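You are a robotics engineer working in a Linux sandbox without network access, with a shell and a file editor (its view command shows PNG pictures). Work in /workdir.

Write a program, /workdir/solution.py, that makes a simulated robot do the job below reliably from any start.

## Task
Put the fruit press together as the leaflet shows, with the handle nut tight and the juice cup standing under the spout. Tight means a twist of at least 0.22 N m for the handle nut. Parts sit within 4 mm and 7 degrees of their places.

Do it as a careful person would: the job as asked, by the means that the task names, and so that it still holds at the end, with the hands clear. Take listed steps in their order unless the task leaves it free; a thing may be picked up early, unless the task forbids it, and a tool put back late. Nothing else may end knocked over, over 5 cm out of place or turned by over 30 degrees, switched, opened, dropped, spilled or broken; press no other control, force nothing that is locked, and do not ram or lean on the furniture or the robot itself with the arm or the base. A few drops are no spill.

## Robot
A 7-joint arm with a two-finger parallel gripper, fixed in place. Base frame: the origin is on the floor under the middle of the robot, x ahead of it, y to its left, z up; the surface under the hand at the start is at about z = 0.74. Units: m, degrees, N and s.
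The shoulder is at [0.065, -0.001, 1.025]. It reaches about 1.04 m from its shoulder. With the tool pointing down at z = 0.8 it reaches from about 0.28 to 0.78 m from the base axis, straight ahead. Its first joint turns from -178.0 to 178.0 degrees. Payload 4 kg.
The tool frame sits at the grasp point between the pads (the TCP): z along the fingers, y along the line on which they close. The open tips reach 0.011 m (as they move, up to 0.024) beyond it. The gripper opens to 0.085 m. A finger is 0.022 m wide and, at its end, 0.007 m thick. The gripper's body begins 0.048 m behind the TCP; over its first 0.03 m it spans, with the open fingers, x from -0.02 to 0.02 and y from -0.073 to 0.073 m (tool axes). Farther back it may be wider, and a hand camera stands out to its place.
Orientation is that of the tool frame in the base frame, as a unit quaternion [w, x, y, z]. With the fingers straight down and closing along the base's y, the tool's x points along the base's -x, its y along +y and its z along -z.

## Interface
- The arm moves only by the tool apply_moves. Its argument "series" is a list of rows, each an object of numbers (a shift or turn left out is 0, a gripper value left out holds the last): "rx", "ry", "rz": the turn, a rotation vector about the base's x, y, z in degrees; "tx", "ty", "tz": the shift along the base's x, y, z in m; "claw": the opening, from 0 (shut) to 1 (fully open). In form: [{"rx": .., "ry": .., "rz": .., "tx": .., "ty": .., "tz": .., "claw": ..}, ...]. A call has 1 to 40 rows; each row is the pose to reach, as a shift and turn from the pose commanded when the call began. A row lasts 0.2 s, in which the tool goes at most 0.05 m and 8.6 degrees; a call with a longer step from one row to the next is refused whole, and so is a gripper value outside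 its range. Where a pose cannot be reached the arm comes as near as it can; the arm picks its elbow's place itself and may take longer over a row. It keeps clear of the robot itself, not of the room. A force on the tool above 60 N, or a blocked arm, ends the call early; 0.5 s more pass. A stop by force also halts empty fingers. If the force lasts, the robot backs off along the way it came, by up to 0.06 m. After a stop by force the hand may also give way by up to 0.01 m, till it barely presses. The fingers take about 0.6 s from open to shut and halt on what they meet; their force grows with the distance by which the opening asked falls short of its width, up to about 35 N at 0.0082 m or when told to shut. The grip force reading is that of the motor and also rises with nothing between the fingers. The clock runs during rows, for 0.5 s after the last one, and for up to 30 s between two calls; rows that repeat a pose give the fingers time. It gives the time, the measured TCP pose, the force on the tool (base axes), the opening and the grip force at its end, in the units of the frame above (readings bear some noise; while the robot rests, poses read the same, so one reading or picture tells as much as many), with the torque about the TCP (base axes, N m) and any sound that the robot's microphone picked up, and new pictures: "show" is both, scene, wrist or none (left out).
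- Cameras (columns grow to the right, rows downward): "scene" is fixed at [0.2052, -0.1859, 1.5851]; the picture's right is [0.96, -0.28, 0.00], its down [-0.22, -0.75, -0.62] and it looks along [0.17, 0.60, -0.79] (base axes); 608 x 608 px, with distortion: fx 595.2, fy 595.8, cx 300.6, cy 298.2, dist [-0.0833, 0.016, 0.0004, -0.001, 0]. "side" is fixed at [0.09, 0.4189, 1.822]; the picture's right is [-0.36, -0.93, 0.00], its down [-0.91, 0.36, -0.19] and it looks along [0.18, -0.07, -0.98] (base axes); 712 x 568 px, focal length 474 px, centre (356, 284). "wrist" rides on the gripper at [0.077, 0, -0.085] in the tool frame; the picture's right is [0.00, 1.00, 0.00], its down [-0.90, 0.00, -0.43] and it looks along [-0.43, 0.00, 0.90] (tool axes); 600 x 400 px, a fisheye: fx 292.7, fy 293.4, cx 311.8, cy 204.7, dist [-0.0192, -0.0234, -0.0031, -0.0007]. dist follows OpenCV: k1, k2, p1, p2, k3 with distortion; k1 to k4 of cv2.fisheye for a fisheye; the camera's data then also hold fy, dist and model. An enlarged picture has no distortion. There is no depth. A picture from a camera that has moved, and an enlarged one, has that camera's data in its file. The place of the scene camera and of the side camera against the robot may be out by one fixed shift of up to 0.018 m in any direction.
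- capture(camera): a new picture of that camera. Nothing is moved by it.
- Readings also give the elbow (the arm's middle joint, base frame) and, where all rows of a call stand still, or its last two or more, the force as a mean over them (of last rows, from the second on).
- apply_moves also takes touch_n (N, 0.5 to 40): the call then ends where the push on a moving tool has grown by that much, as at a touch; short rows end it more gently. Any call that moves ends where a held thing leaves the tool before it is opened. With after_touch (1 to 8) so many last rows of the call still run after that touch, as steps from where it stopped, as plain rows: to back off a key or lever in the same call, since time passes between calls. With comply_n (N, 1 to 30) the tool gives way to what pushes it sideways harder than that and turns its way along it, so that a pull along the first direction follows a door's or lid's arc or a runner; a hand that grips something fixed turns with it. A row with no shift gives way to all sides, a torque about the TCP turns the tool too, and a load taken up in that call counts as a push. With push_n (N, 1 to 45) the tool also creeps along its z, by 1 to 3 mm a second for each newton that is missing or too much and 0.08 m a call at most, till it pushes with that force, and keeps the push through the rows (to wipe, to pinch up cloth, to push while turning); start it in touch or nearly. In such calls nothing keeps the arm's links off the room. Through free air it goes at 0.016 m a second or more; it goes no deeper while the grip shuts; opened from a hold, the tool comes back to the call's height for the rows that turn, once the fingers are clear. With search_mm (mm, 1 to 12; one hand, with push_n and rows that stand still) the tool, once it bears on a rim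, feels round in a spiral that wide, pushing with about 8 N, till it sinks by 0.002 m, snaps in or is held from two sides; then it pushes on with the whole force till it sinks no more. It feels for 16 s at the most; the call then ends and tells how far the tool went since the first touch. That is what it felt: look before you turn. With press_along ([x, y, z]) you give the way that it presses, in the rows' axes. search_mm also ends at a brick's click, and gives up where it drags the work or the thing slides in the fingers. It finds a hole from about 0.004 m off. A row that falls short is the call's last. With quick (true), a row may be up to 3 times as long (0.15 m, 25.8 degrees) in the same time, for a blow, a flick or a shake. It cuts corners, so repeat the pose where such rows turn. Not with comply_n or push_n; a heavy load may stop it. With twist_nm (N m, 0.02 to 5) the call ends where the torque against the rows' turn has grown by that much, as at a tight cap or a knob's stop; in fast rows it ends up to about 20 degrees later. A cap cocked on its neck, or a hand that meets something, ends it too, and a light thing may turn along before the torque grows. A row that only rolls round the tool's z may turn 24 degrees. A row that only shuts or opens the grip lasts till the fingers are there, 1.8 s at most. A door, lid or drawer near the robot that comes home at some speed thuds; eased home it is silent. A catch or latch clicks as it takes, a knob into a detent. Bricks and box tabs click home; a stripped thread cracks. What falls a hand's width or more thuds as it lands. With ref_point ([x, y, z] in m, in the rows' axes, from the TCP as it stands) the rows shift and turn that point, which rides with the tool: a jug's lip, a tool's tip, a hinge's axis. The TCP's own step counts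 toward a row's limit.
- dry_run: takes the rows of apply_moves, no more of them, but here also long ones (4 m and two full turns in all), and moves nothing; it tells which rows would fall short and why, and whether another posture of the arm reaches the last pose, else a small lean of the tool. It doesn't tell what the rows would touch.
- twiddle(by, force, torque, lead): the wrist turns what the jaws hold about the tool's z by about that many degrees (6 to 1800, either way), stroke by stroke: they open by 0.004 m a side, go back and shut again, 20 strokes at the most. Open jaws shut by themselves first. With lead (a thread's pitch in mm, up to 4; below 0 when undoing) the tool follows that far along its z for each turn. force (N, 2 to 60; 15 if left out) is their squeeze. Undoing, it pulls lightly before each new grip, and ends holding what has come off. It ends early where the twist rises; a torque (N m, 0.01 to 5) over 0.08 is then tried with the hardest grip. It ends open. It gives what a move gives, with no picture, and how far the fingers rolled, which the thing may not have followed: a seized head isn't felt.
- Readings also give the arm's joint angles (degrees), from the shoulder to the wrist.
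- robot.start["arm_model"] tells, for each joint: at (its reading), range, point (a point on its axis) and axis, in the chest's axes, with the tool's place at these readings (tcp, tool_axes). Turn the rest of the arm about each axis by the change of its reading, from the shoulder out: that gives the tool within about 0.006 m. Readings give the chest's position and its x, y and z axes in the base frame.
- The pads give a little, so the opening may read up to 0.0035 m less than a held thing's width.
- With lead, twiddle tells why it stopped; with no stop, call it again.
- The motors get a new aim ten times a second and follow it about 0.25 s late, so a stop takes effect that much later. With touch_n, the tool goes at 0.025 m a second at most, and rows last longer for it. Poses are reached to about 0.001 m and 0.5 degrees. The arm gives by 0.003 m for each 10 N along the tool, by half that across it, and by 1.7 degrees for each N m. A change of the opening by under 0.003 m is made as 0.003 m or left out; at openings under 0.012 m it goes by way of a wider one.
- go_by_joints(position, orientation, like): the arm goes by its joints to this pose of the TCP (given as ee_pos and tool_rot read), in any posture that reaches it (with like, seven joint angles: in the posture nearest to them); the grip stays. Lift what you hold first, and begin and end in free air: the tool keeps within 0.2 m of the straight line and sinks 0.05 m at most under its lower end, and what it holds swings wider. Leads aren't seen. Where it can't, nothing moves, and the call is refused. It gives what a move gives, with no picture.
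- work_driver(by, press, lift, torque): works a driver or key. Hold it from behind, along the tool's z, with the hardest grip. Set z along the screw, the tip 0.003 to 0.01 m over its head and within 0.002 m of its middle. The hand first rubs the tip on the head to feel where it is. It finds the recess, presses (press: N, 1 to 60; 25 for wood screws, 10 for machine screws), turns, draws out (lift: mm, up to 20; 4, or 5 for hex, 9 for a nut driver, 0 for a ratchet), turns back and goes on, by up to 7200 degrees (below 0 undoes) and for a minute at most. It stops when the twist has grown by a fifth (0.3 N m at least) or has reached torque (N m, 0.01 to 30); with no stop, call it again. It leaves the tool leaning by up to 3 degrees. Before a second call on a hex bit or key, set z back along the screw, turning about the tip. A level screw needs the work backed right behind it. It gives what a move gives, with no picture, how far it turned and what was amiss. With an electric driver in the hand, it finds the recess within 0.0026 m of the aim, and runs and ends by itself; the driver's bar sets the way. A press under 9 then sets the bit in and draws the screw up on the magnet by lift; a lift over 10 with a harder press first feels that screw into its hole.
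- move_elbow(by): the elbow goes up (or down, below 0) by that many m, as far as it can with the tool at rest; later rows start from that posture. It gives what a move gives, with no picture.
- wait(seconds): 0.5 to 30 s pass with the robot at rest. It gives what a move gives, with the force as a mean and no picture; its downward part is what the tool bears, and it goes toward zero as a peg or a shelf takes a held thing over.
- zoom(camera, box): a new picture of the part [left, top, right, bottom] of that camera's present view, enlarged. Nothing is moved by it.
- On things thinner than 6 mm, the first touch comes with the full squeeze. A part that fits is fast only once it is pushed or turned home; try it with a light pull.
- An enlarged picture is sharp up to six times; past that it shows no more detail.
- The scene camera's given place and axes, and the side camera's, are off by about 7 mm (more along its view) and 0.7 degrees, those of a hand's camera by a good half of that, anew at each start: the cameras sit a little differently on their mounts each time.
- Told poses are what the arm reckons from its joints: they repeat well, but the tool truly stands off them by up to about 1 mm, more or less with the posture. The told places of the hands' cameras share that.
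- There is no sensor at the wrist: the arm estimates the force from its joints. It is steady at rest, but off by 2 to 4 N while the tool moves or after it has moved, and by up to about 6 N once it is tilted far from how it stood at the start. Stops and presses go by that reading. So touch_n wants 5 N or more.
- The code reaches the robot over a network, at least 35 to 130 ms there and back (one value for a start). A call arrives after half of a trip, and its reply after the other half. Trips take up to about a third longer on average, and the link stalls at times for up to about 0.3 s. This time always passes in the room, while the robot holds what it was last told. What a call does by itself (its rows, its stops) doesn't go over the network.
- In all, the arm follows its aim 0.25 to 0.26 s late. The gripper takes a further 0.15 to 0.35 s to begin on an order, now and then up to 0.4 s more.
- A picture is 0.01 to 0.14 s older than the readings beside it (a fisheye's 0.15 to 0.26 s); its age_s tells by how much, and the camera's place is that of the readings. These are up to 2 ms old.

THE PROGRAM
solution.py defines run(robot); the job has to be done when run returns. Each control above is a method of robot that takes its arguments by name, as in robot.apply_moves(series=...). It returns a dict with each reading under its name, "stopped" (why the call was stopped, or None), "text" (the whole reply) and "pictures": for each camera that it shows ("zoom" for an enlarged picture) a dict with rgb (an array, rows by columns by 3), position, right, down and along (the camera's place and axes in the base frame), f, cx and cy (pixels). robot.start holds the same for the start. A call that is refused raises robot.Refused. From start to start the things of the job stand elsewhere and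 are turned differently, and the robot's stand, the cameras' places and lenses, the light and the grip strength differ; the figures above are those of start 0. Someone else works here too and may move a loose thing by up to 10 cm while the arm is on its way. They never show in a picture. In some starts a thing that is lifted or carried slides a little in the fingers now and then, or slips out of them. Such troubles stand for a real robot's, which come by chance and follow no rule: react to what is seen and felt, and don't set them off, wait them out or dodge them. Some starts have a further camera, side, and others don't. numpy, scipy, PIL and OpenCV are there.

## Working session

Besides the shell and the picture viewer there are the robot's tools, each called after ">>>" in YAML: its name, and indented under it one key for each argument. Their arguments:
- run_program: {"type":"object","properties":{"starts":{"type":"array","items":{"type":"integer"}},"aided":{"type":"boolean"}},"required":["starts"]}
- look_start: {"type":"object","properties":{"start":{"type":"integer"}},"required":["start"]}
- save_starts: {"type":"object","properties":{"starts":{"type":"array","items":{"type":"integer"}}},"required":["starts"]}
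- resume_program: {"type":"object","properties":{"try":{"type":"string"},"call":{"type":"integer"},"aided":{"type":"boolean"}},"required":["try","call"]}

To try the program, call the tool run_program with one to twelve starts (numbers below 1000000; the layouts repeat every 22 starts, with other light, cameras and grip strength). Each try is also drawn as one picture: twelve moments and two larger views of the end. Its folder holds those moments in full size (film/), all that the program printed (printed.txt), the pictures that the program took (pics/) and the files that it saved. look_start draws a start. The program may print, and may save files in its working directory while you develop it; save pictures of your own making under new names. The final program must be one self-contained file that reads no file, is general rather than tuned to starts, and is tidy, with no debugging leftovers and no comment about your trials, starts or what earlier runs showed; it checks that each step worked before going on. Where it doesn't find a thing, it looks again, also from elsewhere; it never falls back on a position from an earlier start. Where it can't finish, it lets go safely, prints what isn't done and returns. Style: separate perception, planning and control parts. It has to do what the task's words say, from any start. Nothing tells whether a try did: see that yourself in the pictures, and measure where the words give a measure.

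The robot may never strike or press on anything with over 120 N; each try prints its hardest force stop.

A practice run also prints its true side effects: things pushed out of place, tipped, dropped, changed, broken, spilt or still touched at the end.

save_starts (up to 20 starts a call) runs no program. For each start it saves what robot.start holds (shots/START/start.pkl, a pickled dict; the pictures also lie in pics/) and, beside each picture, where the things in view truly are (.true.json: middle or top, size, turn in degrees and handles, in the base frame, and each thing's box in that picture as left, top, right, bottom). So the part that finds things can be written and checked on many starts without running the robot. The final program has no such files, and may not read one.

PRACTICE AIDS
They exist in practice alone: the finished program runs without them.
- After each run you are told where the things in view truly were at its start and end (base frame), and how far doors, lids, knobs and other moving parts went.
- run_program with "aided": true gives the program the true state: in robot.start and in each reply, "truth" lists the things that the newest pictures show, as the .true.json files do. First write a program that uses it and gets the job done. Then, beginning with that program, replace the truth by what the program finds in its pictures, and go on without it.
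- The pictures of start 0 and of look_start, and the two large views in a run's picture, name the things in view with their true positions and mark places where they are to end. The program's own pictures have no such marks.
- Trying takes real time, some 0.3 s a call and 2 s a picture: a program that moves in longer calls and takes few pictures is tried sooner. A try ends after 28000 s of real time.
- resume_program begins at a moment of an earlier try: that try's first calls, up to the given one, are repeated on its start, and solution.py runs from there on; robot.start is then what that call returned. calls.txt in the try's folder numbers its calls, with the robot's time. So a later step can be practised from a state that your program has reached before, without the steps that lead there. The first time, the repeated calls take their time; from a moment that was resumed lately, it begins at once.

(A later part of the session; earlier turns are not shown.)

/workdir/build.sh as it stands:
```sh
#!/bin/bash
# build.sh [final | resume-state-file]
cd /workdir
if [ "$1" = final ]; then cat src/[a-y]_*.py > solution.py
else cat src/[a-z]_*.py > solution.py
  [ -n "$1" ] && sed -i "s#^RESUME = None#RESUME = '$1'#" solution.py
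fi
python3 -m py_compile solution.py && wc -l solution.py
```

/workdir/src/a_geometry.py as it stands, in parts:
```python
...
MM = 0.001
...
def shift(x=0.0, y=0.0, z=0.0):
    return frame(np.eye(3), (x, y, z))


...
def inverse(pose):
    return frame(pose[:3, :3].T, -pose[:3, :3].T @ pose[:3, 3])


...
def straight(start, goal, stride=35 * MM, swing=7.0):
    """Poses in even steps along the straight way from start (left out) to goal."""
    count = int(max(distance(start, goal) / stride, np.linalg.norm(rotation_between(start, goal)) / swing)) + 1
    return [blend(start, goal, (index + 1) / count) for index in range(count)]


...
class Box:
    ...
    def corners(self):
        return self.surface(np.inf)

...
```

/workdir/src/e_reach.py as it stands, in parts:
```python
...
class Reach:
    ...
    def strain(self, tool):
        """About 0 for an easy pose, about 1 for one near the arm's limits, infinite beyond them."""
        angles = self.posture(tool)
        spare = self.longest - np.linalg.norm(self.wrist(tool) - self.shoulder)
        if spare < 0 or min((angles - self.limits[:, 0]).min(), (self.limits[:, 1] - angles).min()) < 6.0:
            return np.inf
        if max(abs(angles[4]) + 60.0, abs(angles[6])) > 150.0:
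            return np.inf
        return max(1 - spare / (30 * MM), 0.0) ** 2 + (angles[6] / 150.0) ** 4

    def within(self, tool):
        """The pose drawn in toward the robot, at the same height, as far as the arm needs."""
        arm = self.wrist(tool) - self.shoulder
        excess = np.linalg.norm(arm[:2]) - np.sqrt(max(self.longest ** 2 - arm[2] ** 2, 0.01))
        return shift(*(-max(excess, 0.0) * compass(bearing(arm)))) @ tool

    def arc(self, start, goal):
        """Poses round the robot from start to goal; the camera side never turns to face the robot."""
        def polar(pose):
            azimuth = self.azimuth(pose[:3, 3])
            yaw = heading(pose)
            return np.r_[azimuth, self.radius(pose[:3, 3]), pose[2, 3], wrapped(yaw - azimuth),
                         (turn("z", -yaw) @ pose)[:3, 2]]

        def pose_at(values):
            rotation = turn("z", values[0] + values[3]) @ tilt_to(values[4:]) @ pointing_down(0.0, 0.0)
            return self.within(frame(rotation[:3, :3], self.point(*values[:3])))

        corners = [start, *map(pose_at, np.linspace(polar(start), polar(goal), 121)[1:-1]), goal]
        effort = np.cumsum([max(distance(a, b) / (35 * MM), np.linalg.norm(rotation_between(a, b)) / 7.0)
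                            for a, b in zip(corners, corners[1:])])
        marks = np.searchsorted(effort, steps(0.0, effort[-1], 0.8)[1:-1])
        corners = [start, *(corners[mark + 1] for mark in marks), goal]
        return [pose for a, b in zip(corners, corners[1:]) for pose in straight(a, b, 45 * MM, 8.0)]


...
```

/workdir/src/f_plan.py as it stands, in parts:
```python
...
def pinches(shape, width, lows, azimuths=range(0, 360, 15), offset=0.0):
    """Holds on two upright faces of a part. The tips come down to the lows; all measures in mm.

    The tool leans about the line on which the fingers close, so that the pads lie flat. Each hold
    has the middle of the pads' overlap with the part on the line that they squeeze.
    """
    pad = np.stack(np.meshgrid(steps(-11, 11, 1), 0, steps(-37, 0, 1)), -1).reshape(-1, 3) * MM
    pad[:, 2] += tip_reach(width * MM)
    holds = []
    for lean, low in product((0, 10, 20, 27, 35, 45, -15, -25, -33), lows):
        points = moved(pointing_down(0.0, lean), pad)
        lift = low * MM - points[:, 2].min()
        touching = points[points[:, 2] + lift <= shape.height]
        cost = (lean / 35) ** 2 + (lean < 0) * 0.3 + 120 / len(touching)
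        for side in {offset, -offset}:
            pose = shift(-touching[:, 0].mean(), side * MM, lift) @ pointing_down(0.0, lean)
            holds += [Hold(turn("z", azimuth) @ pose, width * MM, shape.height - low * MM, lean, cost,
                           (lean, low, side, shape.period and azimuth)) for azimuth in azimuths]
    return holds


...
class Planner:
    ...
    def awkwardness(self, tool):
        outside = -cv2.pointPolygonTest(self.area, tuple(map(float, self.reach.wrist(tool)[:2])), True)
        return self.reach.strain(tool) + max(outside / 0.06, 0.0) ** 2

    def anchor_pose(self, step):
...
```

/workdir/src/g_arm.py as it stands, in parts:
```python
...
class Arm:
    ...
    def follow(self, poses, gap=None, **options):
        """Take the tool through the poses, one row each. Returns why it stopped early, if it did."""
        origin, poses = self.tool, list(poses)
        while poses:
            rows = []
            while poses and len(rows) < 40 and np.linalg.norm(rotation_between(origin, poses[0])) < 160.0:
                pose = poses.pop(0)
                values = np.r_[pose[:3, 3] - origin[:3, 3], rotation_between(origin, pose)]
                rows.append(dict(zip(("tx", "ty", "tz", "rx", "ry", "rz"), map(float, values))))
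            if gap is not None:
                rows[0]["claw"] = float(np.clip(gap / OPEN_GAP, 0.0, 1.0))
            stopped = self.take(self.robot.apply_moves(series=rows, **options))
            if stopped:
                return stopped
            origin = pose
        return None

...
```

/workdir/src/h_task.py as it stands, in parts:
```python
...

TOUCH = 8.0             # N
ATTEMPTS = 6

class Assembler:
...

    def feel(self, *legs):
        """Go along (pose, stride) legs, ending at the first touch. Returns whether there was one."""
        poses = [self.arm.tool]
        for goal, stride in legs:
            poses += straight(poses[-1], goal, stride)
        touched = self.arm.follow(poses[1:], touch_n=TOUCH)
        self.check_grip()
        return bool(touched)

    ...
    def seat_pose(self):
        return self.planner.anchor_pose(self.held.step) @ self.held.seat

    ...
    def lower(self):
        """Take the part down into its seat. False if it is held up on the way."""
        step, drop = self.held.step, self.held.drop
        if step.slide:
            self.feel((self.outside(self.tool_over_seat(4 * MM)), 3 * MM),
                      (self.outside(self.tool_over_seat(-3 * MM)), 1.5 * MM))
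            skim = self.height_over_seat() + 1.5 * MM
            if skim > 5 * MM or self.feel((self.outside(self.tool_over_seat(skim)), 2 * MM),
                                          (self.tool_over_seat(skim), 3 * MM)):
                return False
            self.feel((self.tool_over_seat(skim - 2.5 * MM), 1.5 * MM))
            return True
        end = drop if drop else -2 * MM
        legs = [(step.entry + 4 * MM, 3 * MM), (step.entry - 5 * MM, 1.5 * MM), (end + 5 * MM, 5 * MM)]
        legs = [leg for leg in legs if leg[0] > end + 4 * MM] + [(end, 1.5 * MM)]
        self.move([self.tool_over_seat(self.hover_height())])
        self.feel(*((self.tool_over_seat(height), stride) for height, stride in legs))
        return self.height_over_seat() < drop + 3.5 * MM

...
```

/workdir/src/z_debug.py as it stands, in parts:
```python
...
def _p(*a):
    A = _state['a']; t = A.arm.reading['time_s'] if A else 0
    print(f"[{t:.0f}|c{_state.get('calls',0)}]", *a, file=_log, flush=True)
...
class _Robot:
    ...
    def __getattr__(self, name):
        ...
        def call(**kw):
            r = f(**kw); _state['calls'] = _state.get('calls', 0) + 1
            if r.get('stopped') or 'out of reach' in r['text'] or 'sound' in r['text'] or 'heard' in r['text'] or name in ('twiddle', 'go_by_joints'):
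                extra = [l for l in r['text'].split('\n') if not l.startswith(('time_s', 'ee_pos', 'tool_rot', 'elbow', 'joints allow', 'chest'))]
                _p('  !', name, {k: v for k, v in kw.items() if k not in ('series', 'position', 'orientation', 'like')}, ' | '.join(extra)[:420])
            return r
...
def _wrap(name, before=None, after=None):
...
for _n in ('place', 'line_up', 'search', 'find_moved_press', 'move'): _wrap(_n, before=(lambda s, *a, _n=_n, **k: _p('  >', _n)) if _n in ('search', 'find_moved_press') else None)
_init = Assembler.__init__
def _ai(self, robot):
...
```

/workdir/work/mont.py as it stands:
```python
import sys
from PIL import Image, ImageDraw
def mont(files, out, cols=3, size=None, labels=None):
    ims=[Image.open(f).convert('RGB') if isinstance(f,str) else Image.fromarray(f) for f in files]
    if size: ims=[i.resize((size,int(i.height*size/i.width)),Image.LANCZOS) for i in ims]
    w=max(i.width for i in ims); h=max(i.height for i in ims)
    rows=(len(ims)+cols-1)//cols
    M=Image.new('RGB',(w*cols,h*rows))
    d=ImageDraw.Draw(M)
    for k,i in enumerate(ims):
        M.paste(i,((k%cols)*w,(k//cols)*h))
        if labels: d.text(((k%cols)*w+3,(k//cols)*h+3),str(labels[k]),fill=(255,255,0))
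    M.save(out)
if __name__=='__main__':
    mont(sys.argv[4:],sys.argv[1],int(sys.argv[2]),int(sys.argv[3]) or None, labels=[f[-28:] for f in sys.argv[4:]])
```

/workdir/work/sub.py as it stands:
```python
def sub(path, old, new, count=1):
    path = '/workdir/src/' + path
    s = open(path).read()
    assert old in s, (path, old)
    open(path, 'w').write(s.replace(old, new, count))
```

```bash
cd /workdir/work; python3 - <<'EOF'
from sub import sub
sub('g_arm.py', '''        """Take the tool through the poses, one row each. Returns why it stopped early, if it did."""
        origin, poses = self.tool, list(poses)
''', '''        """Take the tool through the poses, one row each if they lie close. Returns why it stopped early, if it did."""
        origin = self.tool
        poses = [pose for a, b in zip([origin, *poses], poses) for pose in straight(a, b, 46 * MM, 8.2)]
''')
sub('e_reach.py', '''        return [pose for a, b in zip(corners, corners[1:]) for pose in straight(a, b, 45 * MM, 8.0)]
''', '''        return corners[1:]
''')
sub('e_reach.py', '''        return max(1 - spare / (30 * MM), 0.0) ** 2 + (angles[6] / 150.0) ** 4
''', '''        return max(1 - spare / (30 * MM), 0.0) ** 2 + (angles[6] / 150.0) ** 4 + (angles[5] / 100.0) ** 8
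''')
sub('e_reach.py', "if spare < 0 or min(", "if spare < -MM or min(")
sub('f_plan.py', "(lean < 0) * 0.3", "(lean < 0) * 1.0")
sub('f_plan.py', '''        return self.reach.strain(tool) + max(outside / 0.06, 0.0) ** 2
''', '''        drawn_back = self.reach.within(tool @ shift(z=-0.16))
        return self.reach.strain(tool) + 0.3 * self.reach.strain(drawn_back) + max(outside / 0.06, 0.0) ** 2
''')
sub('h_task.py', '''    def feel(self, *legs):''', '''    def feel(self, *legs, force=TOUCH):''')
sub('h_task.py', "touch_n=TOUCH)", "touch_n=force)")
sub('h_task.py', "for height, stride in legs))\n", "for height, stride in legs), force=PUSH)\n")
sub('h_task.py', "TOUCH = 8.0             # N\n", "TOUCH, PUSH = 8.0, 16.0     # N\n")
sub('z_debug.py', '''_init = Assembler.__init__''', '''def _err(s):
    if not s.held: return ''
    E = inverse(s.seat_pose()) @ s.arm.tool @ inverse(s.held.hold.pose)
    return f"e{np.round(E[:3,3]*1000,1).tolist()} r{np.round(Rotation.from_matrix(E[:3,:3]).as_rotvec(degrees=True),1).tolist()}"
_wrap('feel', before=lambda s, *a, **k: s.held and _p('    pre ', _err(s)), after=lambda s, r, *a, **k: s.held and _p('    post', _err(s), r))
_wrap('look_at_seat', after=lambda s, r, *a: _p('    seen', _err(s)) if a else None)
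_init = Assembler.__init__''')
sub('z_debug.py', "_p('  !', name,", "_p('  !', name,")
sub('z_debug.py', "('time_s', 'ee_pos', 'tool_rot', 'elbow', 'joints allow', 'chest')", "('time_s', 'ee_pos', 'tool_rot', 'elbow', 'joints allow', 'chest', 'moment', 'gripper_force')")
EOF
python3 t4.py 2>&1 | tail -50 | cut -c1-220; cd ..; ./build.sh
```

```text
1761 solution.py
```

```bash
cd /workdir/work; cat t4.py; python3 t4.py 0 3 7 10 14 17 2>&1 | tail -50 | cut -c1-330
```

```text
from dev import *
for s in map(int,sys.argv[1:]):
    _,items,lf,base=pickle.load(open(f'w{s}.pkl','rb'))
    W=World(base); R=Reach(pickle.load(open(f'../shots/{s}/start.pkl','rb')))
    byname={k.name:k for k in KIT}
    W.loose=[Item(byname[n],p if tilt(p)>14 else levelled(p,.748)) for n,p in items]
    W.fixtures=[RACK.at(i.pose) for i in W.loose if i.shape is STAVE]+[Box(lf,LEAFLET.half)]
    P=Planner(W,R); P.mark_area(); tool=shift(.3,.3,1.1)@pointing_down(45,0); out=[]
    for step in leaflet_steps():
        its=sorted([i for i in W.loose if i.shape is step.shape],key=lambda i:np.linalg.norm(i.centre-W.base.centre))
        if not its: out.append('none'); continue
        t=time.time(); it=its[0]; p=P.transfer(it,step,tool); tag=''
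        if p is None: p=P.transfer(it,P.parking(step.shape),tool); tag='PARK '
        W.loose.remove(it); W.vacated.append(it)
        if p is None: out.append(f'{step.shape.name} FAIL'); W.mounted.append(Item(step.shape,P.anchor_pose(step)@step.seats[0])); continue
        a=it.pose@p.hold.pose; seat=P.anchor_pose(p.step)@p.seat; b=seat@p.hold.pose; tool=b
        out.append(f"{tag}{step.shape.name.split()[-1]} L{p.hold.lean} lo{p.hold.kind[1]} d{p.drop*1000:.0f} c{p.cost:.1f} j{R.posture(a)[6]:.0f}/{R.posture(b)[6]:.0f} {time.time()-t:.1f}s")
        W.mounted.append(Item(step.shape,seat if not tag else P.anchor_pose(step)@step.seats[0]))
    print(s,' | '.join(out))
0 ring L27 lo2 d0 c2.3 j-21/92 0.2s | disc L27 lo11 d0 c1.6 j-110/72 1.7s | stave L20 lo60 d0 c2.1 j-118/-36 0.1s | stave L20 lo60 d0 c2.1 j-124/39 0.1s | stave L20 lo60 d0 c2.4 j-114/91 0.1s | stave L-25 lo54 d0 c2.5 j52/60 0.2s | stave L20 lo60 d0 c2.2 j-108/-77 0.1s | stave L20 lo60 d0 c1.8 j-114/-13 0.1s | stave L20 lo60 d0 
3 ring L27 lo2 d0 c2.1 j-51/61 0.2s | disc L27 lo11 d0 c1.7 j116/-24 1.8s | stave L27 lo54 d0 c1.9 j-120/-30 0.1s | stave L20 lo60 d0 c1.9 j-115/39 0.1s | stave L20 lo60 d0 c2.2 j-105/85 0.1s | stave L-25 lo60 d0 c2.7 j62/74 0.2s | stave L20 lo60 d0 c2.0 j-99/-62 0.1s | stave L20 lo60 d0 c1.7 j-103/-5 0.1s | stave L20 lo60 d0 c1
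7 ring L35 lo2 d0 c2.5 j42/-93 0.2s | disc L27 lo7.5 d0 c1.3 j-53/15 1.6s | stave L27 lo54 d0 c1.9 j-118/-20 0.1s | stave L20 lo60 d0 c2.0 j-116/41 0.1s | stave L27 lo54 d0 c2.3 j-115/84 0.1s | stave L27 lo48 d0 c5.9 j131/-98 0.1s | stave L27 lo54 d0 c1.8 j-111/-77 0.1s | stave L27 lo54 d0 c1.7 j-117/-36 0.1s | stave L27 lo54 d0
10 ring L27 lo2 d0 c2.2 j-15/90 0.5s | disc L27 lo7.5 d0 c2.1 j134/59 1.9s | stave L20 lo60 d0 c2.0 j-118/-41 0.1s | stave L20 lo60 d0 c2.1 j-124/32 0.1s | stave L20 lo60 d0 c2.2 j-112/87 0.1s | stave L-25 lo60 d0 c2.5 j51/58 0.2s | stave L20 lo60 d0 c2.2 j-106/-81 0.1s | stave L20 lo60 d0 c1.7 j-110/-20 0.1s | stave L20 lo60 d0
14 ring L27 lo2 d0 c2.1 j-15/44 0.2s | disc L27 lo7.5 d0 c1.2 j-12/3 1.6s | stave L27 lo54 d0 c1.9 j124/-43 0.1s | stave L20 lo60 d0 c2.0 j121/24 0.1s | stave L20 lo60 d0 c2.1 j121/74 0.1s | stave L-25 lo54 d0 c3.0 j53/69 0.2s | stave L20 lo60 d0 c2.2 j-109/-71 0.1s | stave L20 lo60 d0 c1.8 j-112/-20 0.1s | stave L20 lo60 d0 c1.
17 ring L27 lo2 d0 c2.1 j10/64 0.2s | disc L27 lo11 d0 c1.6 j117/1 1.5s | stave L27 lo54 d0 c1.7 j-111/-10 0.1s | stave L20 lo60 d0 c1.8 j-104/49 0.1s | stave L20 lo60 d0 c2.3 j-96/90 0.1s | stave L20 lo60 d0 c2.4 j-99/-90 0.1s | stave L27 lo54 d0 c1.5 j-101/-62 0.1s | stave L27 lo54 d0 c1.6 j-106/11 0.1s | stave L27 lo54 d0 c1.
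```

>>> run_program:
  starts: [3,0,7,10]

```text
start 3: the program ran to its end; ended at 1039 s after 508 calls; force stops 0; side effects: press nut is still touched; picture: runs/011_start3/film.png
truly, at the start (base frame, m): press base middle [0.41, 0.474, 0.839], turned -45.0 degrees; socket ring middle [0.192, 0.811, 0.756], turned 107.0 degrees; top hoop middle [0.062, 0.686, 0.756], turned 126.0 degrees; stave middle [0.435, 0.251, 0.785], turned -45.0 degrees; stave middle [0.474, 0.212, 0.785], turned -45.0 degrees; stave middle [0.513, 0.173, 0.785], turned -45.0 degrees; stave middle [0.552, 0.134, 0.785], turned -45.0 degrees; stave middle [0.59, 0.095, 0.785], turned -45.0 degrees; stave middle [0.481, 0.297, 0.785], turned -45.0 degrees; stave middle [0.52, 0.258, 0.785], turned -45.0 degrees; stave middle [0.559, 0.219, 0.785], turned -45.0 degrees; stave middle [0.598, 0.18, 0.785], turned -45.0 degrees; stave middle [0.636, 0.141, 0.785], turned -45.0 degrees; drain disc middle [0.13, 0.512, 0.76], turned 123.0 degrees; pressing plate middle [0.219, 0.59, 0.762], turned -87.0 degrees; spacer block middle [0.547, 0.391, 0.756], turned -32.0 degrees
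truly, at the end (base frame, m): press base middle [0.41, 0.474, 0.839], turned -45.0 degrees; socket ring middle [0.434, 0.497, 0.82], turned 135.0 degrees; top hoop middle [0.434, 0.497, 0.884], turned 127.0 degrees; stave middle [0.382, 0.505, 0.852], turned 81.0 degrees; stave middle [0.41, 0.45, 0.852], turned -27.0 degrees; stave middle [0.47, 0.46, 0.852], turned 45.0 degrees; stave middle [0.48, 0.52, 0.852], turned 117.0 degrees; stave middle [0.425, 0.548, 0.852], turned 9.0 degrees; stave middle [0.397, 0.533, 0.852], turned 45.0 degrees; stave middle [0.387, 0.474, 0.852], turned 117.0 degrees; stave middle [0.441, 0.445, 0.852], turned 9.0 degrees; stave middle [0.485, 0.488, 0.852], turned 81.0 degrees; stave middle [0.457, 0.543, 0.852], turned -27.0 degrees; drain disc middle [0.434, 0.498, 0.824], turned 48.0 degrees; pressing plate middle [0.434, 0.497, 0.85], turned -86.0 degrees; spacer block middle [0.434, 0.497, 0.872], turned -61.0 degrees
The stave was held up 12 mm above its seat.
The handle nut was held up 4 mm above its seat.
The handle nut was held up 4 mm above its seat.
The handle nut was held up 4 mm above its seat.
Trying again: the handle nut doesn't go in.
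The handle nut was held up 4 mm above its seat.
The handle nut was held up 4 mm above its seat.
The handle nut was held up 4 mm above its seat.
Trying again: the handle nut doesn't go in.
The handle nut was held up 4 mm above its seat.
The handle nut was held up 4 mm above its seat.
The handle nut was held up 4 mm above its seat.
Trying again: the handle nut doesn't go in.
The handle nut was held up 4 mm above its seat.
The handle nut was held up 4 mm above its seat.
The handle nut was held up 4 mm above its seat.
Trying again: the handle nut doesn't go in.
The handle nut was held up 4 mm above its seat.
The handle nut was held up 4 mm above its seat.
The handle nut was held up 4 mm above its seat.
Trying again: the handle nut doesn't go in.
Not finished: the handle nut couldn't be put in its place.

start 0: the program ran to its end; ended at 858 s after 413 calls; force stops 0; side effects: none; picture: runs/011_start0/film.png
truly, at the start (base frame, m): press base middle [0.318, 0.452, 0.839], turned 139.0 degrees; socket ring middle [0.148, 0.788, 0.756], turned -50.0 degrees; top hoop middle [0.005, 0.677, 0.756], turned 0.0 degrees; stave middle [0.364, 0.251, 0.785], turned -45.0 degrees; stave middle [0.403, 0.212, 0.785], turned -45.0 degrees; stave middle [0.442, 0.173, 0.785], turned -45.0 degrees; stave middle [0.481, 0.134, 0.785], turned -45.0 degrees; stave middle [0.52, 0.095, 0.785], turned -45.0 degrees; stave middle [0.41, 0.297, 0.785], turned -45.0 degrees; stave middle [0.449, 0.258, 0.785], turned -45.0 degrees; stave middle [0.488, 0.219, 0.785], turned -45.0 degrees; stave middle [0.527, 0.18, 0.785], turned -45.0 degrees; stave middle [0.566, 0.141, 0.785], turned -45.0 degrees; drain disc middle [0.1, 0.538, 0.76], turned -32.0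 degrees; pressing plate middle [0.204, 0.603, 0.762], turned 133.0 degrees; spacer block middle [0.376, 0.169, 0.755], turned -40.0 degrees
truly, at the end (base frame, m): press base middle [0.318, 0.452, 0.839], turned 139.0 degrees; socket ring middle [0.295, 0.425, 0.82], turned -41.0 degrees; top hoop middle [0.296, 0.425, 0.884], turned -12.0 degrees; stave middle [0.243, 0.429, 0.852], turned 85.0 degrees; stave middle [0.275, 0.378, 0.852], turned -23.0 degrees; stave middle [0.335, 0.391, 0.852], turned 49.0 degrees; stave middle [0.34, 0.452, 0.852], turned 122.0 degrees; stave middle [0.283, 0.476, 0.852], turned 13.0 degrees; stave middle [0.255, 0.459, 0.852], turned -131.0 degrees; stave middle [0.251, 0.398, 0.852], turned 121.0 degrees; stave middle [0.307, 0.375, 0.852], turned 13.0 degrees; stave middle [0.347, 0.421, 0.852], turned 85.0 degrees; stave middle [0.315, 0.473, 0.852], turned -23.0 degrees; drain disc middle [0.296, 0.427, 0.824], turned -25.0 degrees; pressing plate middle [0.296, 0.426, 0.85], turned 154.0 degrees; spacer block middle [0.296, 0.427, 0.888], turned 73.0 degrees
nut at 0.013136134319632009 0.017999999999999988
time_s: 811.1
ee_pos: [0.2957, 0.4244, 0.9809]
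tool_rot: [-0.01, 0.987, -0.163, 0.003]
contact_force: [0.0, 2.8, 2.0]
mean force: [0.03, 2.57, 2.86]
moment: [-0.38, -0.06, -0.05]
finger_gap: 0.0
gripper_force: 25.4
joint angles: [75.0, 26.7, 21.9, 85.4, -10.5, 68.6, -70.4]
elbow: [0.1151, 0.183, 1.4001]
chest position: [-0.0, -0.0001, 1.025]
chest axes: [[1.0, 0.0, 0.0], [0.0, 1.0, 0.0], [0.0, 0.0, 1.0]]
fingers rolled: 299.0
strokes: 3
stopped: the grip shut on nothing 0.01743613431963198
time_s: 813.2
ee_pos: [0.2957, 0.4244, 0.9809]
tool_rot: [-0.01, 0.987, -0.163, 0.003]
contact_force: [0.0, 2.8, 2.0]
mean force: [-0.01, 2.8, 1.98]
moment: [-0.38, -0.08, -0.05]
finger_gap: 0.0
gripper_force: 25.9
joint angles: [75.0, 26.7, 21.9, 85.4, -10.5, 68.6, -70.4]
elbow: [0.1151, 0.183, 1.4001]
chest position: [-0.0, -0.0001, 1.025]
chest axes: [[1.0, 0.0, 0.0], [0.0, 1.0, 0.0], [0.0, 0.0, 1.0]]
fingers rolled: 0.0
strokes: 0
stopped: the jaws are shut, and hold nothing 0.01743613431963198
time_s: 815.3
ee_pos: [0.2957, 0.4244, 0.9809]
tool_rot: [-0.01, 0.987, -0.163, 0.003]
contact_force: [-0.1, 2.8, 2.0]
mean force: [-0.05, 2.81, 1.99]
moment: [-0.37, -0.08, -0.06]
finger_gap: 0.0
gripper_force: 25.0
joint angles: [75.0, 26.7, 21.9, 85.4, -10.5, 68.6, -70.4]
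elbow: [0.1151, 0.183, 1.4001]
chest position: [-0.0, -0.0001, 1.025]
chest axes: [[1.0, 0.0, 0.0], [0.0, 1.0, 0.0], [0.0, 0.0, 1.0]]
fingers rolled: 0.0
strokes: 0
stopped: the jaws are shut, and hold nothing 0.01743613431963198
The press is assembled.

start 7: the program ran to its end; ended at 816 s after 402 calls; force stops 0; side effects: none; picture: runs/011_start7/film.png
truly, at the start (base frame, m): press base middle [0.376, 0.525, 0.839], turned -44.0 degrees; socket ring middle [0.221, 0.858, 0.756], turned -138.0 degrees; top hoop middle [0.078, 0.721, 0.756], turned 135.0 degrees; stave middle [0.435, 0.322, 0.785], turned -45.0 degrees; stave middle [0.474, 0.283, 0.785], turned -45.0 degrees; stave middle [0.513, 0.244, 0.785], turned -45.0 degrees; stave middle [0.552, 0.205, 0.785], turned -45.0 degrees; stave middle [0.59, 0.166, 0.785], turned -45.0 degrees; stave middle [0.481, 0.368, 0.785], turned -45.0 degrees; stave middle [0.52, 0.329, 0.785], turned -45.0 degrees; stave middle [0.559, 0.29, 0.785], turned -45.0 degrees; stave middle [0.598, 0.251, 0.785], turned -45.0 degrees; stave middle [0.636, 0.212, 0.785], turned -45.0 degrees; drain disc middle [0.161, 0.584, 0.76], turned 121.0 degrees; pressing plate middle [0.269, 0.672, 0.762], turned 135.0 degrees; spacer block middle [0.512, 0.172, 0.754], turned 47.0 degrees
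truly, at the end (base frame, m): press base middle [0.376, 0.525, 0.839], turned -44.0 degrees; socket ring middle [0.399, 0.55, 0.82], turned 136.0 degrees; top hoop middle [0.398, 0.55, 0.884], turned 135.0 degrees; stave middle [0.45, 0.542, 0.852], turned 82.0 degrees; stave middle [0.423, 0.596, 0.852], turned 154.0 degrees; stave middle [0.362, 0.586, 0.852], turned 46.0 degrees; stave middle [0.352, 0.526, 0.852], turned 118.0 degrees; stave middle [0.407, 0.499, 0.852], turned 9.0 degrees; stave middle [0.436, 0.514, 0.852], turned 46.0 degrees; stave middle [0.445, 0.574, 0.852], turned 118.0 degrees; stave middle [0.39, 0.601, 0.852], turned 10.0 degrees; stave middle [0.347, 0.557, 0.852], turned 82.0 degrees; stave middle [0.375, 0.504, 0.852], turned -26.0 degrees; drain disc middle [0.399, 0.549, 0.824], turned 109.0 degrees; pressing plate middle [0.399, 0.549, 0.85], turned 136.0 degrees; spacer block middle [0.399, 0.55, 0.904], turned -174.0 degrees
The stave was held up 11 mm above its seat.
The stave was held up 12 mm above its seat.
Not finished: the hand can't get at the handle nut.

start 10: the program ran to its end; ended at 929 s after 452 calls; force stops 0; side effects: none; picture: runs/011_start10/film.png
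truly, at the start (base frame, m): press base middle [0.312, 0.379, 0.839], turned -50.0 degrees; socket ring middle [0.145, 0.7, 0.756], turned -46.0 degrees; top hoop middle [-0.026, 0.653, 0.756], turned -50.0 degrees; stave middle [0.364, 0.18, 0.785], turned -45.0 degrees; stave middle [0.403, 0.141, 0.785], turned -45.0 degrees; stave middle [0.442, 0.103, 0.785], turned -45.0 degrees; stave middle [0.481, 0.064, 0.785], turned -45.0 degrees; stave middle [0.52, 0.025, 0.785], turned -45.0 degrees; stave middle [0.41, 0.226, 0.785], turned -45.0 degrees; stave middle [0.449, 0.187, 0.785], turned -45.0 degrees; stave middle [0.488, 0.148, 0.785], turned -45.0 degrees; stave middle [0.527, 0.11, 0.785], turned -45.0 degrees; stave middle [0.566, 0.071, 0.785], turned -45.0 degrees; drain disc middle [0.077, 0.438, 0.76], turned 179.0 degrees; pressing plate middle [0.198, 0.543, 0.762], turned 134.0 degrees; spacer block middle [0.482, 0.305, 0.756], turned -8.0 degrees
truly, at the end (base frame, m): press base middle [0.312, 0.379, 0.839], turned -50.0 degrees; socket ring middle [0.337, 0.4, 0.82], turned -50.0 degrees; top hoop middle [0.336, 0.399, 0.884], turned -71.0 degrees; stave middle [0.286, 0.412, 0.852], turned 76.0 degrees; stave middle [0.309, 0.356, 0.852], turned 150.0 degrees; stave middle [0.37, 0.36, 0.852], turned 40.0 degrees; stave middle [0.385, 0.419, 0.852], turned 112.0 degrees; stave middle [0.332, 0.452, 0.852], turned 4.0 degrees; stave middle [0.303, 0.44, 0.852], turned 39.0 degrees; stave middle [0.288, 0.381, 0.852], turned 112.0 degrees; stave middle [0.341, 0.348, 0.852], turned -176.0 degrees; stave middle [0.387, 0.387, 0.852], turned 76.0 degrees; stave middle [0.364, 0.444, 0.852], turned -32.0 degrees; drain disc middle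 [0.337, 0.4, 0.824], turned 80.0 degrees; pressing plate middle [0.337, 0.401, 0.85], turned 147.0 degrees; spacer block middle [0.337, 0.401, 0.872], turned -31.0 degrees
The stave was held up 12 mm above its seat.
The handle nut was held up 4 mm above its seat.
nut at 0.01488502494110322 0.017999999999999988
time_s: 881.0
ee_pos: [0.3356, 0.3997, 0.983]
tool_rot: [-0.003, 0.969, 0.246, 0.006]
contact_force: [-0.1, 1.4, -1.0]
mean force: [0.27, 0.63, 0.13]
moment: [-0.14, 0.21, -0.19]
finger_gap: 0.0
gripper_force: 33.4
joint angles: [67.5, 26.7, 18.6, 84.6, -8.5, 69.4, -19.4]
elbow: [0.1381, 0.1739, 1.4002]
chest position: [0.0002, -0.0001, 1.0249]
chest axes: [[1.0, 0.0, 0.0], [0.0, 1.0, 0.0], [0.0, 0.0, 1.0]]
fingers rolled: 210.0
strokes: 2
stopped: the grip shut on nothing 0.0180850249411032
time_s: 883.0
ee_pos: [0.3357, 0.3997, 0.983]
tool_rot: [-0.003, 0.969, 0.246, 0.006]
contact_force: [-0.2, 1.4, -1.3]
mean force: [-0.2, 1.41, -1.31]
moment: [-0.11, 0.2, -0.19]
finger_gap: 0.0
gripper_force: 33.7
joint angles: [67.5, 26.6, 18.6, 84.6, -8.5, 69.4, -19.4]
elbow: [0.1381, 0.1739, 1.4002]
chest position: [0.0002, -0.0001, 1.0249]
chest axes: [[1.0, 0.0, 0.0], [0.0, 1.0, 0.0], [0.0, 0.0, 1.0]]
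fingers rolled: 0.0
strokes: 0
stopped: the jaws are shut, and hold nothing 0.0180850249411032
time_s: 885.1
ee_pos: [0.3357, 0.3997, 0.983]
tool_rot: [-0.003, 0.969, 0.246, 0.006]
contact_force: [-0.2, 1.4, -1.2]
mean force: [-0.18, 1.42, -1.31]
moment: [-0.1, 0.19, -0.18]
finger_gap: 0.0
gripper_force: 34.0
joint angles: [67.5, 26.6, 18.6, 84.6, -8.5, 69.4, -19.4]
elbow: [0.1381, 0.1739, 1.4002]
chest position: [0.0002, -0.0001, 1.0249]
chest axes: [[1.0, 0.0, 0.0], [0.0, 1.0, 0.0], [0.0, 0.0, 1.0]]
fingers rolled: 0.0
strokes: 0
stopped: the jaws are shut, and hold nothing 0.0180850249411032
The press is assembled.
```

```bash
cd /workdir; sed -n '/STEP 18/,$p' runs/011_start0/log.txt | cut -c1-260; echo; sed -n '/STEP 18/,$p' runs/011_start10/log.txt | cut -c1-200 | head -60
```

```text
[749|c371] STEP 18 handle nut
[753|c373]   v127 refit nut [561.2 412.3 752.6] y130.0 t0.7 s0.73/0.73 n164 d[0.2, 2.7, 4.1] r[-0.8, 1.8, 0.3]
[756|c375]   v128 refit nut [560.5 412.2 749.9] y130.2 t1.1 s0.72/0.72 n155 d[-0.6, 0.3, -2.7] r[-1.1, -0.1, 0.1]
[756|c375]   plan L0 k(0, 19.5, 0.0, -30) d0 c1.1 q [29, 62, -28, 53, 26, 71, 48]
[762|c377]   gripped gap 30.4 force 34.9 F[0.5, 0.3, -0.1]
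[768|c380]   v129 refit_held nut [287.5 408.1 989.6] y97.0 t1.4 s0.74/0.74 n121 d[1.2, -0.5, 0.1] r[0.4, -1.1, -0.0]
[768|c381]   v130 refit_press base [296.7 425.8 740.2] y139.2 t0.2 s0.78/0.78 n173 d[0.9, 0.3, 0.2] r[-0.2, -0.2, 0.0]
[770|c383]   v131 refit_held nut [296.7 426.7 947.4] y96.9 t0.4 s0.76/0.76 n121 d[-0.0, 0.0, 0.0] r[-0.2, 0.1, 0.1]
[770|c384]   v132 refit_press base [296.4 425.9 740.1] y139.2 t0.2 s0.75/0.75 n130 d[-0.4, 0.2, 0.1] r[-0.1, -0.2, -0.0]
[770|c384]     seen e[0.3, -0.8, 27.3] r[-0.3, -0.1, -0.3]
[773|c385]     pre  e[0.4, 0.6, 27.1] r[-0.3, -0.1, 0.4]
[773|c386]   ! apply_moves {'touch_n': 8.0} contact_force: [1.9, 4.3, -1.4] | finger_gap: 0.0304 | joint angles: [44.1, 29.6, -27.0, 83.7, 14.1, 69.0, -5.7] | stopped in row 11: the force on the tool changed by as much as was asked; the commanded pose now lies
[776|c386]     post e[1.8, -0.2, 13.1] r[0.3, -0.1, -0.3] True
[776|c387]   ! twiddle {'by': 1080, 'force': 20, 'torque': 0.35, 'lead': 4.0} contact_force: [0.0, 2.8, 2.0] | mean force: [0.03, 2.57, 2.86] | finger_gap: 0.0 | joint angles: [75.0, 26.7, 21.9, 85.4, -10.5, 68.6, -70.4] | fingers rolled: 299.0 | strokes: 3 | 
[811|c388]   ! twiddle {'by': 1080, 'force': 20, 'torque': 0.35, 'lead': 4.0} contact_force: [0.0, 2.8, 2.0] | mean force: [-0.01, 2.8, 1.98] | finger_gap: 0.0 | joint angles: [75.0, 26.7, 21.9, 85.4, -10.5, 68.6, -70.4] | fingers rolled: 0.0 | strokes: 0 | st
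[813|c389]   ! twiddle {'by': 1080, 'force': 20, 'torque': 0.35, 'lead': 4.0} contact_force: [-0.1, 2.8, 2.0] | mean force: [-0.05, 2.81, 1.99] | finger_gap: 0.0 | joint angles: [75.0, 26.7, 21.9, 85.4, -10.5, 68.6, -70.4] | fingers rolled: 0.0 | strokes: 0 | 
[820|c393]   v133 confirm nut [294.8 425.7 924.2] y132.8 t0.7 s0.44/0.44 n161 d[-1.4, -0.7, 4.1] r[0.3, -0.5, 2.6]
[820|c393] STEP 19 juice cup
[825|c395]   v134 refit cup [671.9 289.0 746.4] y-0.0 t3.2 s0.87/0.87 n197 d[-1.4, 1.0, 4.6] r[1.2, 7.6, -0.0]
[828|c397]   v135 refit cup [673.6 289.6 747.3] y-0.0 t0.6 s0.73/0.73 n202 d[-0.3, 0.8, 1.0] r[-0.4, -2.6, -0.0]
[828|c397]   plan L0 k(0, 20, 0.0, 0.0) d0 c1.1 q [29, 67, 18, 34, -18, 83, -34]
[834|c399]   gripped gap 50.8 force 34.4 F[2.5, -0.1, 1.7]
[841|c402]   v136 refit_held cup [375.0 508.4 968.7] y82.4 t0.3 s0.76/0.76 n179 d[0.9, -0.6, -0.1] r[-0.2, -0.1, 0.0]
[841|c403]   v137 refit_press base [295.1 425.8 739.1] y139.1 t0.1 s0.65/0.65 n101 d[-1.3, 0.0, -0.9] r[-0.1, -0.0, -0.1]
[846|c405]   v138 refit_held cup [395.9 542.5 761.8] y82.4 t0.4 s0.75/0.75 n179 d[-0.1, -0.0, 0.1] r[-0.1, -0.1, 0.0]
[846|c406]   v139 refit_press base [293.8 425.6 739.0] y139.3 t0.1 s0.15/0.15 n4 d[-1.3, -0.1, -1.0] r[-0.1, -0.0, 0.2]
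[846|c406]     seen e[18.7, -13.5, 9.0] r[-0.2, 0.2, 0.1]
[846|c406]   place L0 k(0, 20, 0.0, 0.0) d0 c1.1 q [60, 58, 6, 58, -6, 65, 12]
[846|c406]     pre  e[18.7, -13.5, 9.0] r[-0.2, 0.2, 0.1]
[849|c407]     post e[19.1, -12.2, 0.6] r[0.0, 0.2, -0.3] False
[849|c407]     pre  e[19.1, -12.2, 0.6] r[0.0, 0.2, -0.3]
[851|c408]     post e[1.1, -0.7, 0.7] r[-0.2, -0.4, 0.2] False
[851|c408]     pre  e[1.1, -0.7, 0.7] r[-0.2, -0.4, 0.2]
[852|c409]     post e[0.4, -0.1, 0.7] r[0.1, -0.2, 0.2] False
[852|c409]   lowered True h 0.7 F[1.1, 2.8, 4.5]
[858|c413]   v140 confirm cup [380.2 523.3 752.5] y82.3 t2.2 s0.80/0.80 n171 d[0.9, -0.9, -0.5] r[-2.0, 0.8, -0.0]
[858|c413] END 20

[784|c388] STEP 18 handle nut
[788|c390]   v135 refit nut [682.9 389.6 746.4] y104.1 t0.3 s0.73/0.73 n150 d[1.9, 0.8, 1.3] r[-1.5, 1.0, -0.4]
[791|c392]   v136 refit nut [683.8 390.9 742.7] y104.4 t1.0 s0.72/0.72 n150 d[0.8, 0.9, -3.8] r[0.9, -0.4, 0.3]
[791|c392]   plan L10 k(10, 6, 0.0, -30) d0 c0.6 PARK q [21, 68, -27, 38, 19, 69, 38]
[797|c394]   gripped gap 30.4 force 42.9 F[-0.7, 0.1, -1.1]
[805|c397]   v137 refit_held nut [77.6 382.1 965.9] y119.6 t0.9 s0.74/0.74 n116 d[1.4, 0.9, -0.1] r[0.7, -0.9, 0.5]
[809|c399]   v138 refit_held nut [76.6 438.5 766.0] y120.1 t0.2 s0.77/0.77 n116 d[-0.1, -0.1, 0.1] r[0.0, 0.1, -0.1]
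[809|c399]     seen e[-0.2, 0.3, 18.4] r[0.2, -0.1, 0.1]
[809|c399]   place L10 k(10, 6, 0.0, -30) d0 c0.6 PARK q [72, 36, -22, 118, 37, 22, -32]
[810|c400]     pre  e[0.1, -1.0, 19.3] r[0.2, -0.1, 0.1]
[814|c401]     post e[0.5, -0.5, 3.6] r[-0.4, -0.0, -0.3] False
[814|c401]   lowered False h 3.6 F[0.4, -1.0, 10.3]
[819|c404]   v139 refit_held nut [73.4 377.1 964.7] y120.1 t0.4 s0.75/0.75 n118 d[0.1, 0.0, -0.1] r[-0.3, -0.5, -0.1]
[823|c406]   v140 refit_held nut [77.4 438.7 767.1] y120.2 t0.2 s0.77/0.77 n115 d[-0.1, -0.1, 0.1] r[-0.0, 0.0, -0.1]
[823|c406]     seen e[-0.4, -0.5, 19.5] r[-0.1, -0.2, 0.2]
[823|c406]   place L10 k(10, 6, 0.0, -30) d0 c0.6 PARK q [72, 35, -22, 118, 37, 21, -32]
[824|c407]     pre  e[0.9, -0.7, 18.9] r[0.1, 0.5, 0.1]
[828|c408]     post e[-0.0, -0.7, 3.4] r[0.0, -0.2, 0.2] False
[828|c408]   lowered True h 3.4 F[0.5, -2.9, 12.1]
[834|c412]   v141 refit nut [76.2 438.6 754.1] y120.3 t0.6 s0.79/0.79 n165 d[-0.5, -0.0, 6.5] r[-0.6, 0.1, 0.3]
[838|c414]   v142 refit nut [76.5 438.6 751.0] y120.3 t1.3 s0.79/0.79 n152 d[0.5, 0.4, -3.1] r[-1.2, 0.6, 0.0]
[838|c414]   plan L0 k(0, 19.5, 0.0, -30) d0 c1.0 q [67, 40, -31, 105, 28, 44, -23]
[843|c416]   gripped gap 30.4 force 42.8 F[-0.8, 1.2, 0.5]
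[849|c419]   v143 refit_held nut [327.2 384.1 990.5] y88.0 t1.2 s0.72/0.72 n118 d[1.3, 0.9, 0.2] r[0.5, -1.1, 0.1]
[849|c420]   v144 refit_press base [336.8 401.2 741.2] y-49.7 t0.2 s0.79/0.79 n164 d[0.1, 0.6, 0.3] r[0.0, 0.2, -0.0]
[852|c422]   v145 refit_held nut [336.8 400.8 947.8] y88.2 t0.4 s0.73/0.73 n119 d[-0.0, 0.0, 0.0] r[0.1, 0.1, 0.1]
[852|c423]   v146 refit_press base [337.1 400.9 741.3] y-49.9 t0.1 s0.72/0.72 n111 d[0.4, -0.5, 0.3] r[0.1, 0.0, -0.2]
[852|c423]     seen e[0.2, 0.5, 26.6] r[0.3, -0.1, 0.1]
[854|c424]     pre  e[1.6, -1.5, 27.3] r[-0.3, 0.2, 0.2]
[854|c425]   ! apply_moves {'touch_n': 8.0} contact_force: [1.7, 4.1, -2.0] | finger_gap: 0.0304 | joint angles: [37.9, 29.1, -28.0, 84.2, 14.9, 68.9, -9.0] | stopped in row 11: the force on the tool 
[856|c425]     post e[0.7, -1.1, 14.9] r[-0.1, -0.7, 0.2] True
[856|c426]   ! twiddle {'by': 1080, 'force': 20, 'torque': 0.35, 'lead': 4.0} contact_force: [-0.1, 1.4, -1.0] | mean force: [0.27, 0.63, 0.13] | finger_gap: 0.0 | joint angles: [67.5, 26.7, 18.6, 84.
[881|c427]   ! twiddle {'by': 1080, 'force': 20, 'torque': 0.35, 'lead': 4.0} contact_force: [-0.2, 1.4, -1.3] | mean force: [-0.2, 1.41, -1.31] | finger_gap: 0.0 | joint angles: [67.5, 26.6, 18.6, 84
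[883|c428]   ! twiddle {'by': 1080, 'force': 20, 'torque': 0.35, 'lead': 4.0} contact_force: [-0.2, 1.4, -1.2] | mean force: [-0.18, 1.42, -1.31] | finger_gap: 0.0 | joint angles: [67.5, 26.6, 18.6, 8
[890|c432]   v147 confirm nut [335.4 398.6 923.4] y-123.7 t2.0 s0.43/0.43 n162 d[-2.2, -1.1, 2.1] r[-2.0, -0.7, -0.3]
[890|c432] STEP 19 juice cup
[894|c434]   v148 refit cup [695.4 178.3 749.0] y0.0 t2.8 s0.90/0.90 n197 d[-1.7, 1.2, 7.5] r[4.8, 4.3, -0.0]
[898|c436]   v149 refit cup [696.9 176.4 748.5] y0.0 t0.2 s0.81/0.81 n200 d[0.2, -0.3, -0.5] r[-2.0, -1.7, 0.0]
[898|c436]   plan L10 k(10, 20, 0.0, 0.0) d0 c0.5 q [19, 53, 14, 66, -21, 55, 29]
[903|c438]   gripped gap 50.4 force 42.6 F[-0.8, 1.5, -0.2]
[911|c441]   v150 refit_held cup [222.2 260.1 965.4] y46.2 t0.6 s0.77/0.77 n182 d[1.3, 0.9, 0.2] r[0.2, -0.2, 0.0]
[911|c442]   v151 refit_press base [336.2 401.6 740.6] y-49.6 t0.0 s0.85/0.85 n206 d[-0.9, 0.7, -0.3] r[-0.0, 0.0, 0.2]
[916|c444]   v152 refit_held cup [218.4 302.0 763.6] y46.2 t0.1 s0.77/0.77 n182 d[0.0, 0.0, -0.0] r[0.0, -0.0, 0.0]
[916|c445]   v153 refit_press base [337.0 401.5 740.9] y-49.7 t0.1 s0.86/0.86 n113 d[0.8, 0.0, -0.0] r[-0.1, 0.0, -0.1]
[916|c445]     seen e[-22.6, 3.2, 8.7] r[0.1, -0.2, -0.1]
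[916|c445]   place L10 k(10, 20, 0.0, 0.0) d0 c0.5 q [57, 25, -3, 135, -6, 10, 22]
[916|c445]     pre  e[-22.6, 3.2, 8.7] r[0.1, -0.2, -0.1]
[916|c446]   ! apply_moves {'touch_n': 8.0} contact_force: [-0.3, 1.6, 1.3] | finger_gap: 0.0504 | joint angles: [56.7, 26.9, -3.7, 135.3, -6.0, 7.8, 22.4] | stopped in row 7: the force on the tool ch
[919|c446]     post e[-20.6, 1.4, -0.6] r[0.0, -0.1, -0.0] True
[919|c446]     pre  e[-20.6, 1.4, -0.6] r[0.0, -0.1, -0.0]
[922|c447]     post e[-0.4, 0.2, 1.4] r[-0.1, 0.2, -0.1] False
[922|c447]     pre  e[-0.4, 0.2, 1.4] r[-0.1, 0.2, -0.1]
[923|c448]     post e[0.9, -0.3, -0.3] r[-0.1, -0.1, 0.4] False
[923|c448]   lowered True h -0.3 F[-2.2, 0.6, 1.4]
[929|c452]   v154 confirm cup [233.9 316.8 754.3] y46.3 t2.4 s0.94/0.94 n172 d[-0.6, 0.2, -0.7] r[0.4, 2.4, -0.0]
[929|c452] END 20
```

View /workdir/runs/011_start0/film.png

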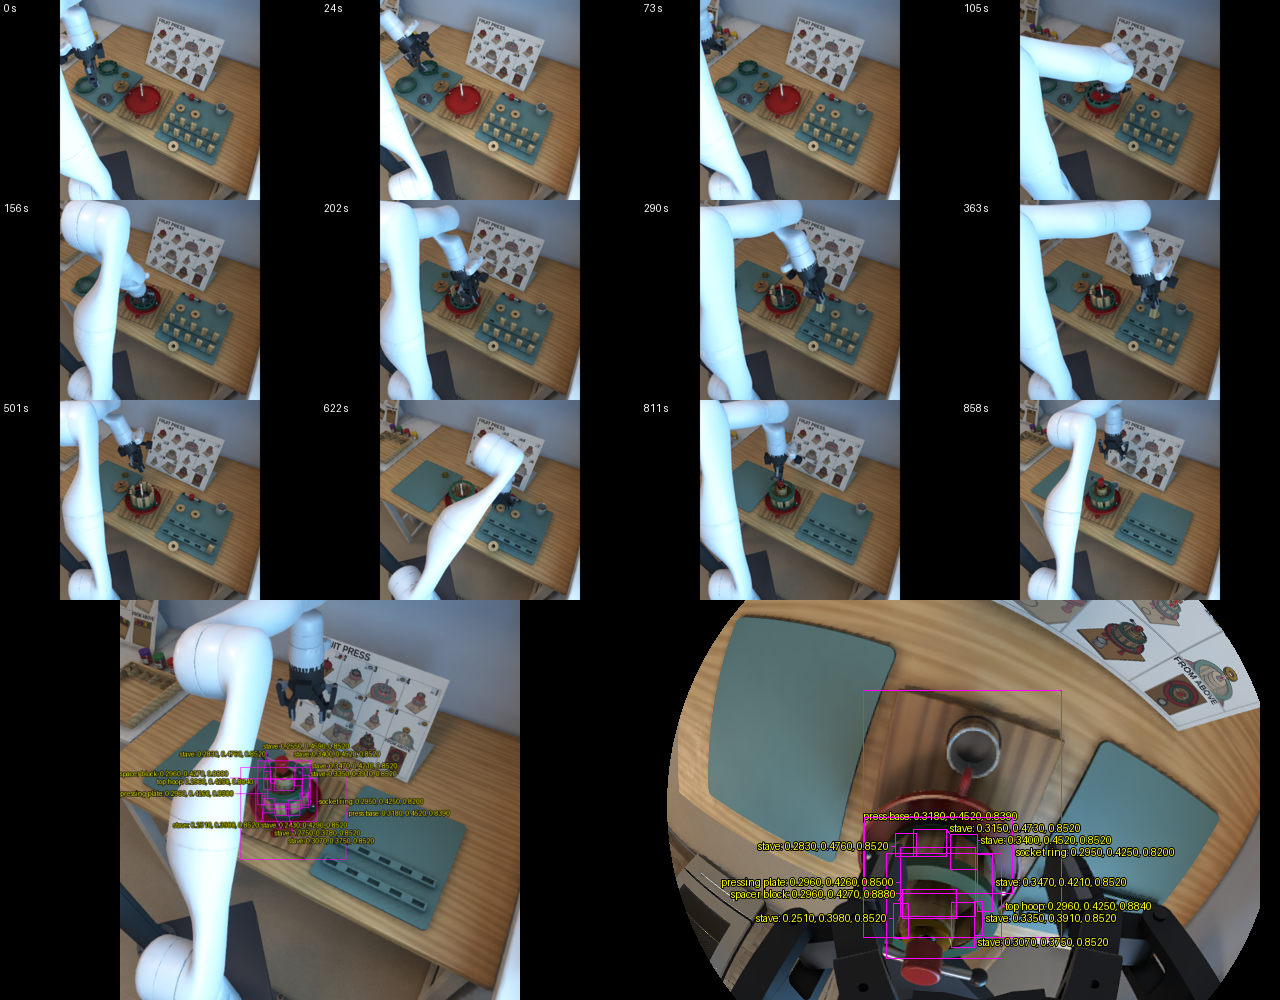

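```bash
cd /workdir/runs; ls -l --time-style=full-iso 011_start*/solution.py 011_start*/film.png 011_start0/state{0,18}.pkl | awk '{print $7,$9}'; ls 011_start0/film; cd ../work; python3 mont.py m.png 3 450 ../runs/011_start0/fits/v{128,131,132,133}.jpg ../runs/011_start10/fits/v{145,147}.jpg; grep -n -B1 -A3 twiddle ../runs/011_start0/calls.txt | head; sed -n '/STEP 18/,$p' ../runs/011_start7/log.txt | cut -c1-200
```

```text
00:00:00.000000000 011_start0/film.png
20:13:17.453234004 011_start0/solution.py
20:15:32.311100526 011_start0/state0.pkl
20:35:33.728843916 011_start0/state18.pkl
00:00:00.000000000 011_start10/film.png
20:13:18.860650390 011_start10/solution.py
00:00:00.000000000 011_start3/film.png
20:13:13.430484314 011_start3/solution.py
00:00:00.000000000 011_start7/film.png
20:13:17.551907108 011_start7/solution.py
00_0s.png
01_24s.png
02_73s.png
03_105s.png
04_156s.png
05_202s.png
06_290s.png
07_363s.png
08_501s.png
09_622s.png
10_811s.png
11_858s.png
386-386 775.7 s apply_moves
387:387 811.1 s twiddle
388:388 813.2 s twiddle
389:389 815.3 s twiddle
390-390 816.9 s apply_moves
391-391 818.1 s apply_moves
392-392 819.9 s apply_moves
[783|c388] STEP 18 handle nut
[787|c390]   v135 refit nut [680.6 430.6 753.9] y103.1 t0.5 s0.69/0.69 n164 d[1.2, -0.6, 0.9] r[0.2, 1.7, 0.1]
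[791|c392]   v136 refit nut [681.2 432.1 751.1] y103.2 t1.0 s0.63/0.63 n149 d[1.2, 1.6, -2.9] r[-0.1, 1.0, 0.1]
[791|c392]   plan L20 k(20, 6, 0.0, -30) d0 c0.6 PARK q [26, 62, -4, 49, -13, 55, 51]
[796|c394]   gripped gap 30.4 force 33.9 F[0.3, -1.6, 3.9]
[805|c397]   v137 refit_held nut [129.0 489.9 960.7] y101.6 t1.3 s0.76/0.76 n119 d[0.2, 0.8, 0.2] r[0.6, -0.3, 1.0]
[809|c399]   v138 refit_held nut [159.8 583.5 766.2] y101.9 t0.3 s0.72/0.72 n119 d[-0.2, 0.0, 0.3] r[0.3, 0.2, 0.0]
[809|c399]     seen e[0.1, 0.7, 19.2] r[-0.2, -0.2, -0.1]
[809|c399]   place L20 k(20, 6, 0.0, -30) d0 c0.6 PARK q [84, 42, 2, 99, 9, 19, -18]
[811|c400]     pre  e[-1.0, -1.4, 18.5] r[-0.2, -0.3, -0.0]
[814|c401]     post e[1.5, -0.5, 3.2] r[0.2, -0.1, 0.0] False
[814|c401]   lowered True h 3.2 F[-0.2, -3.8, 10.9]
[816|c402]   X approach the hand can't get at the handle nut
[816|c402] END 18
```

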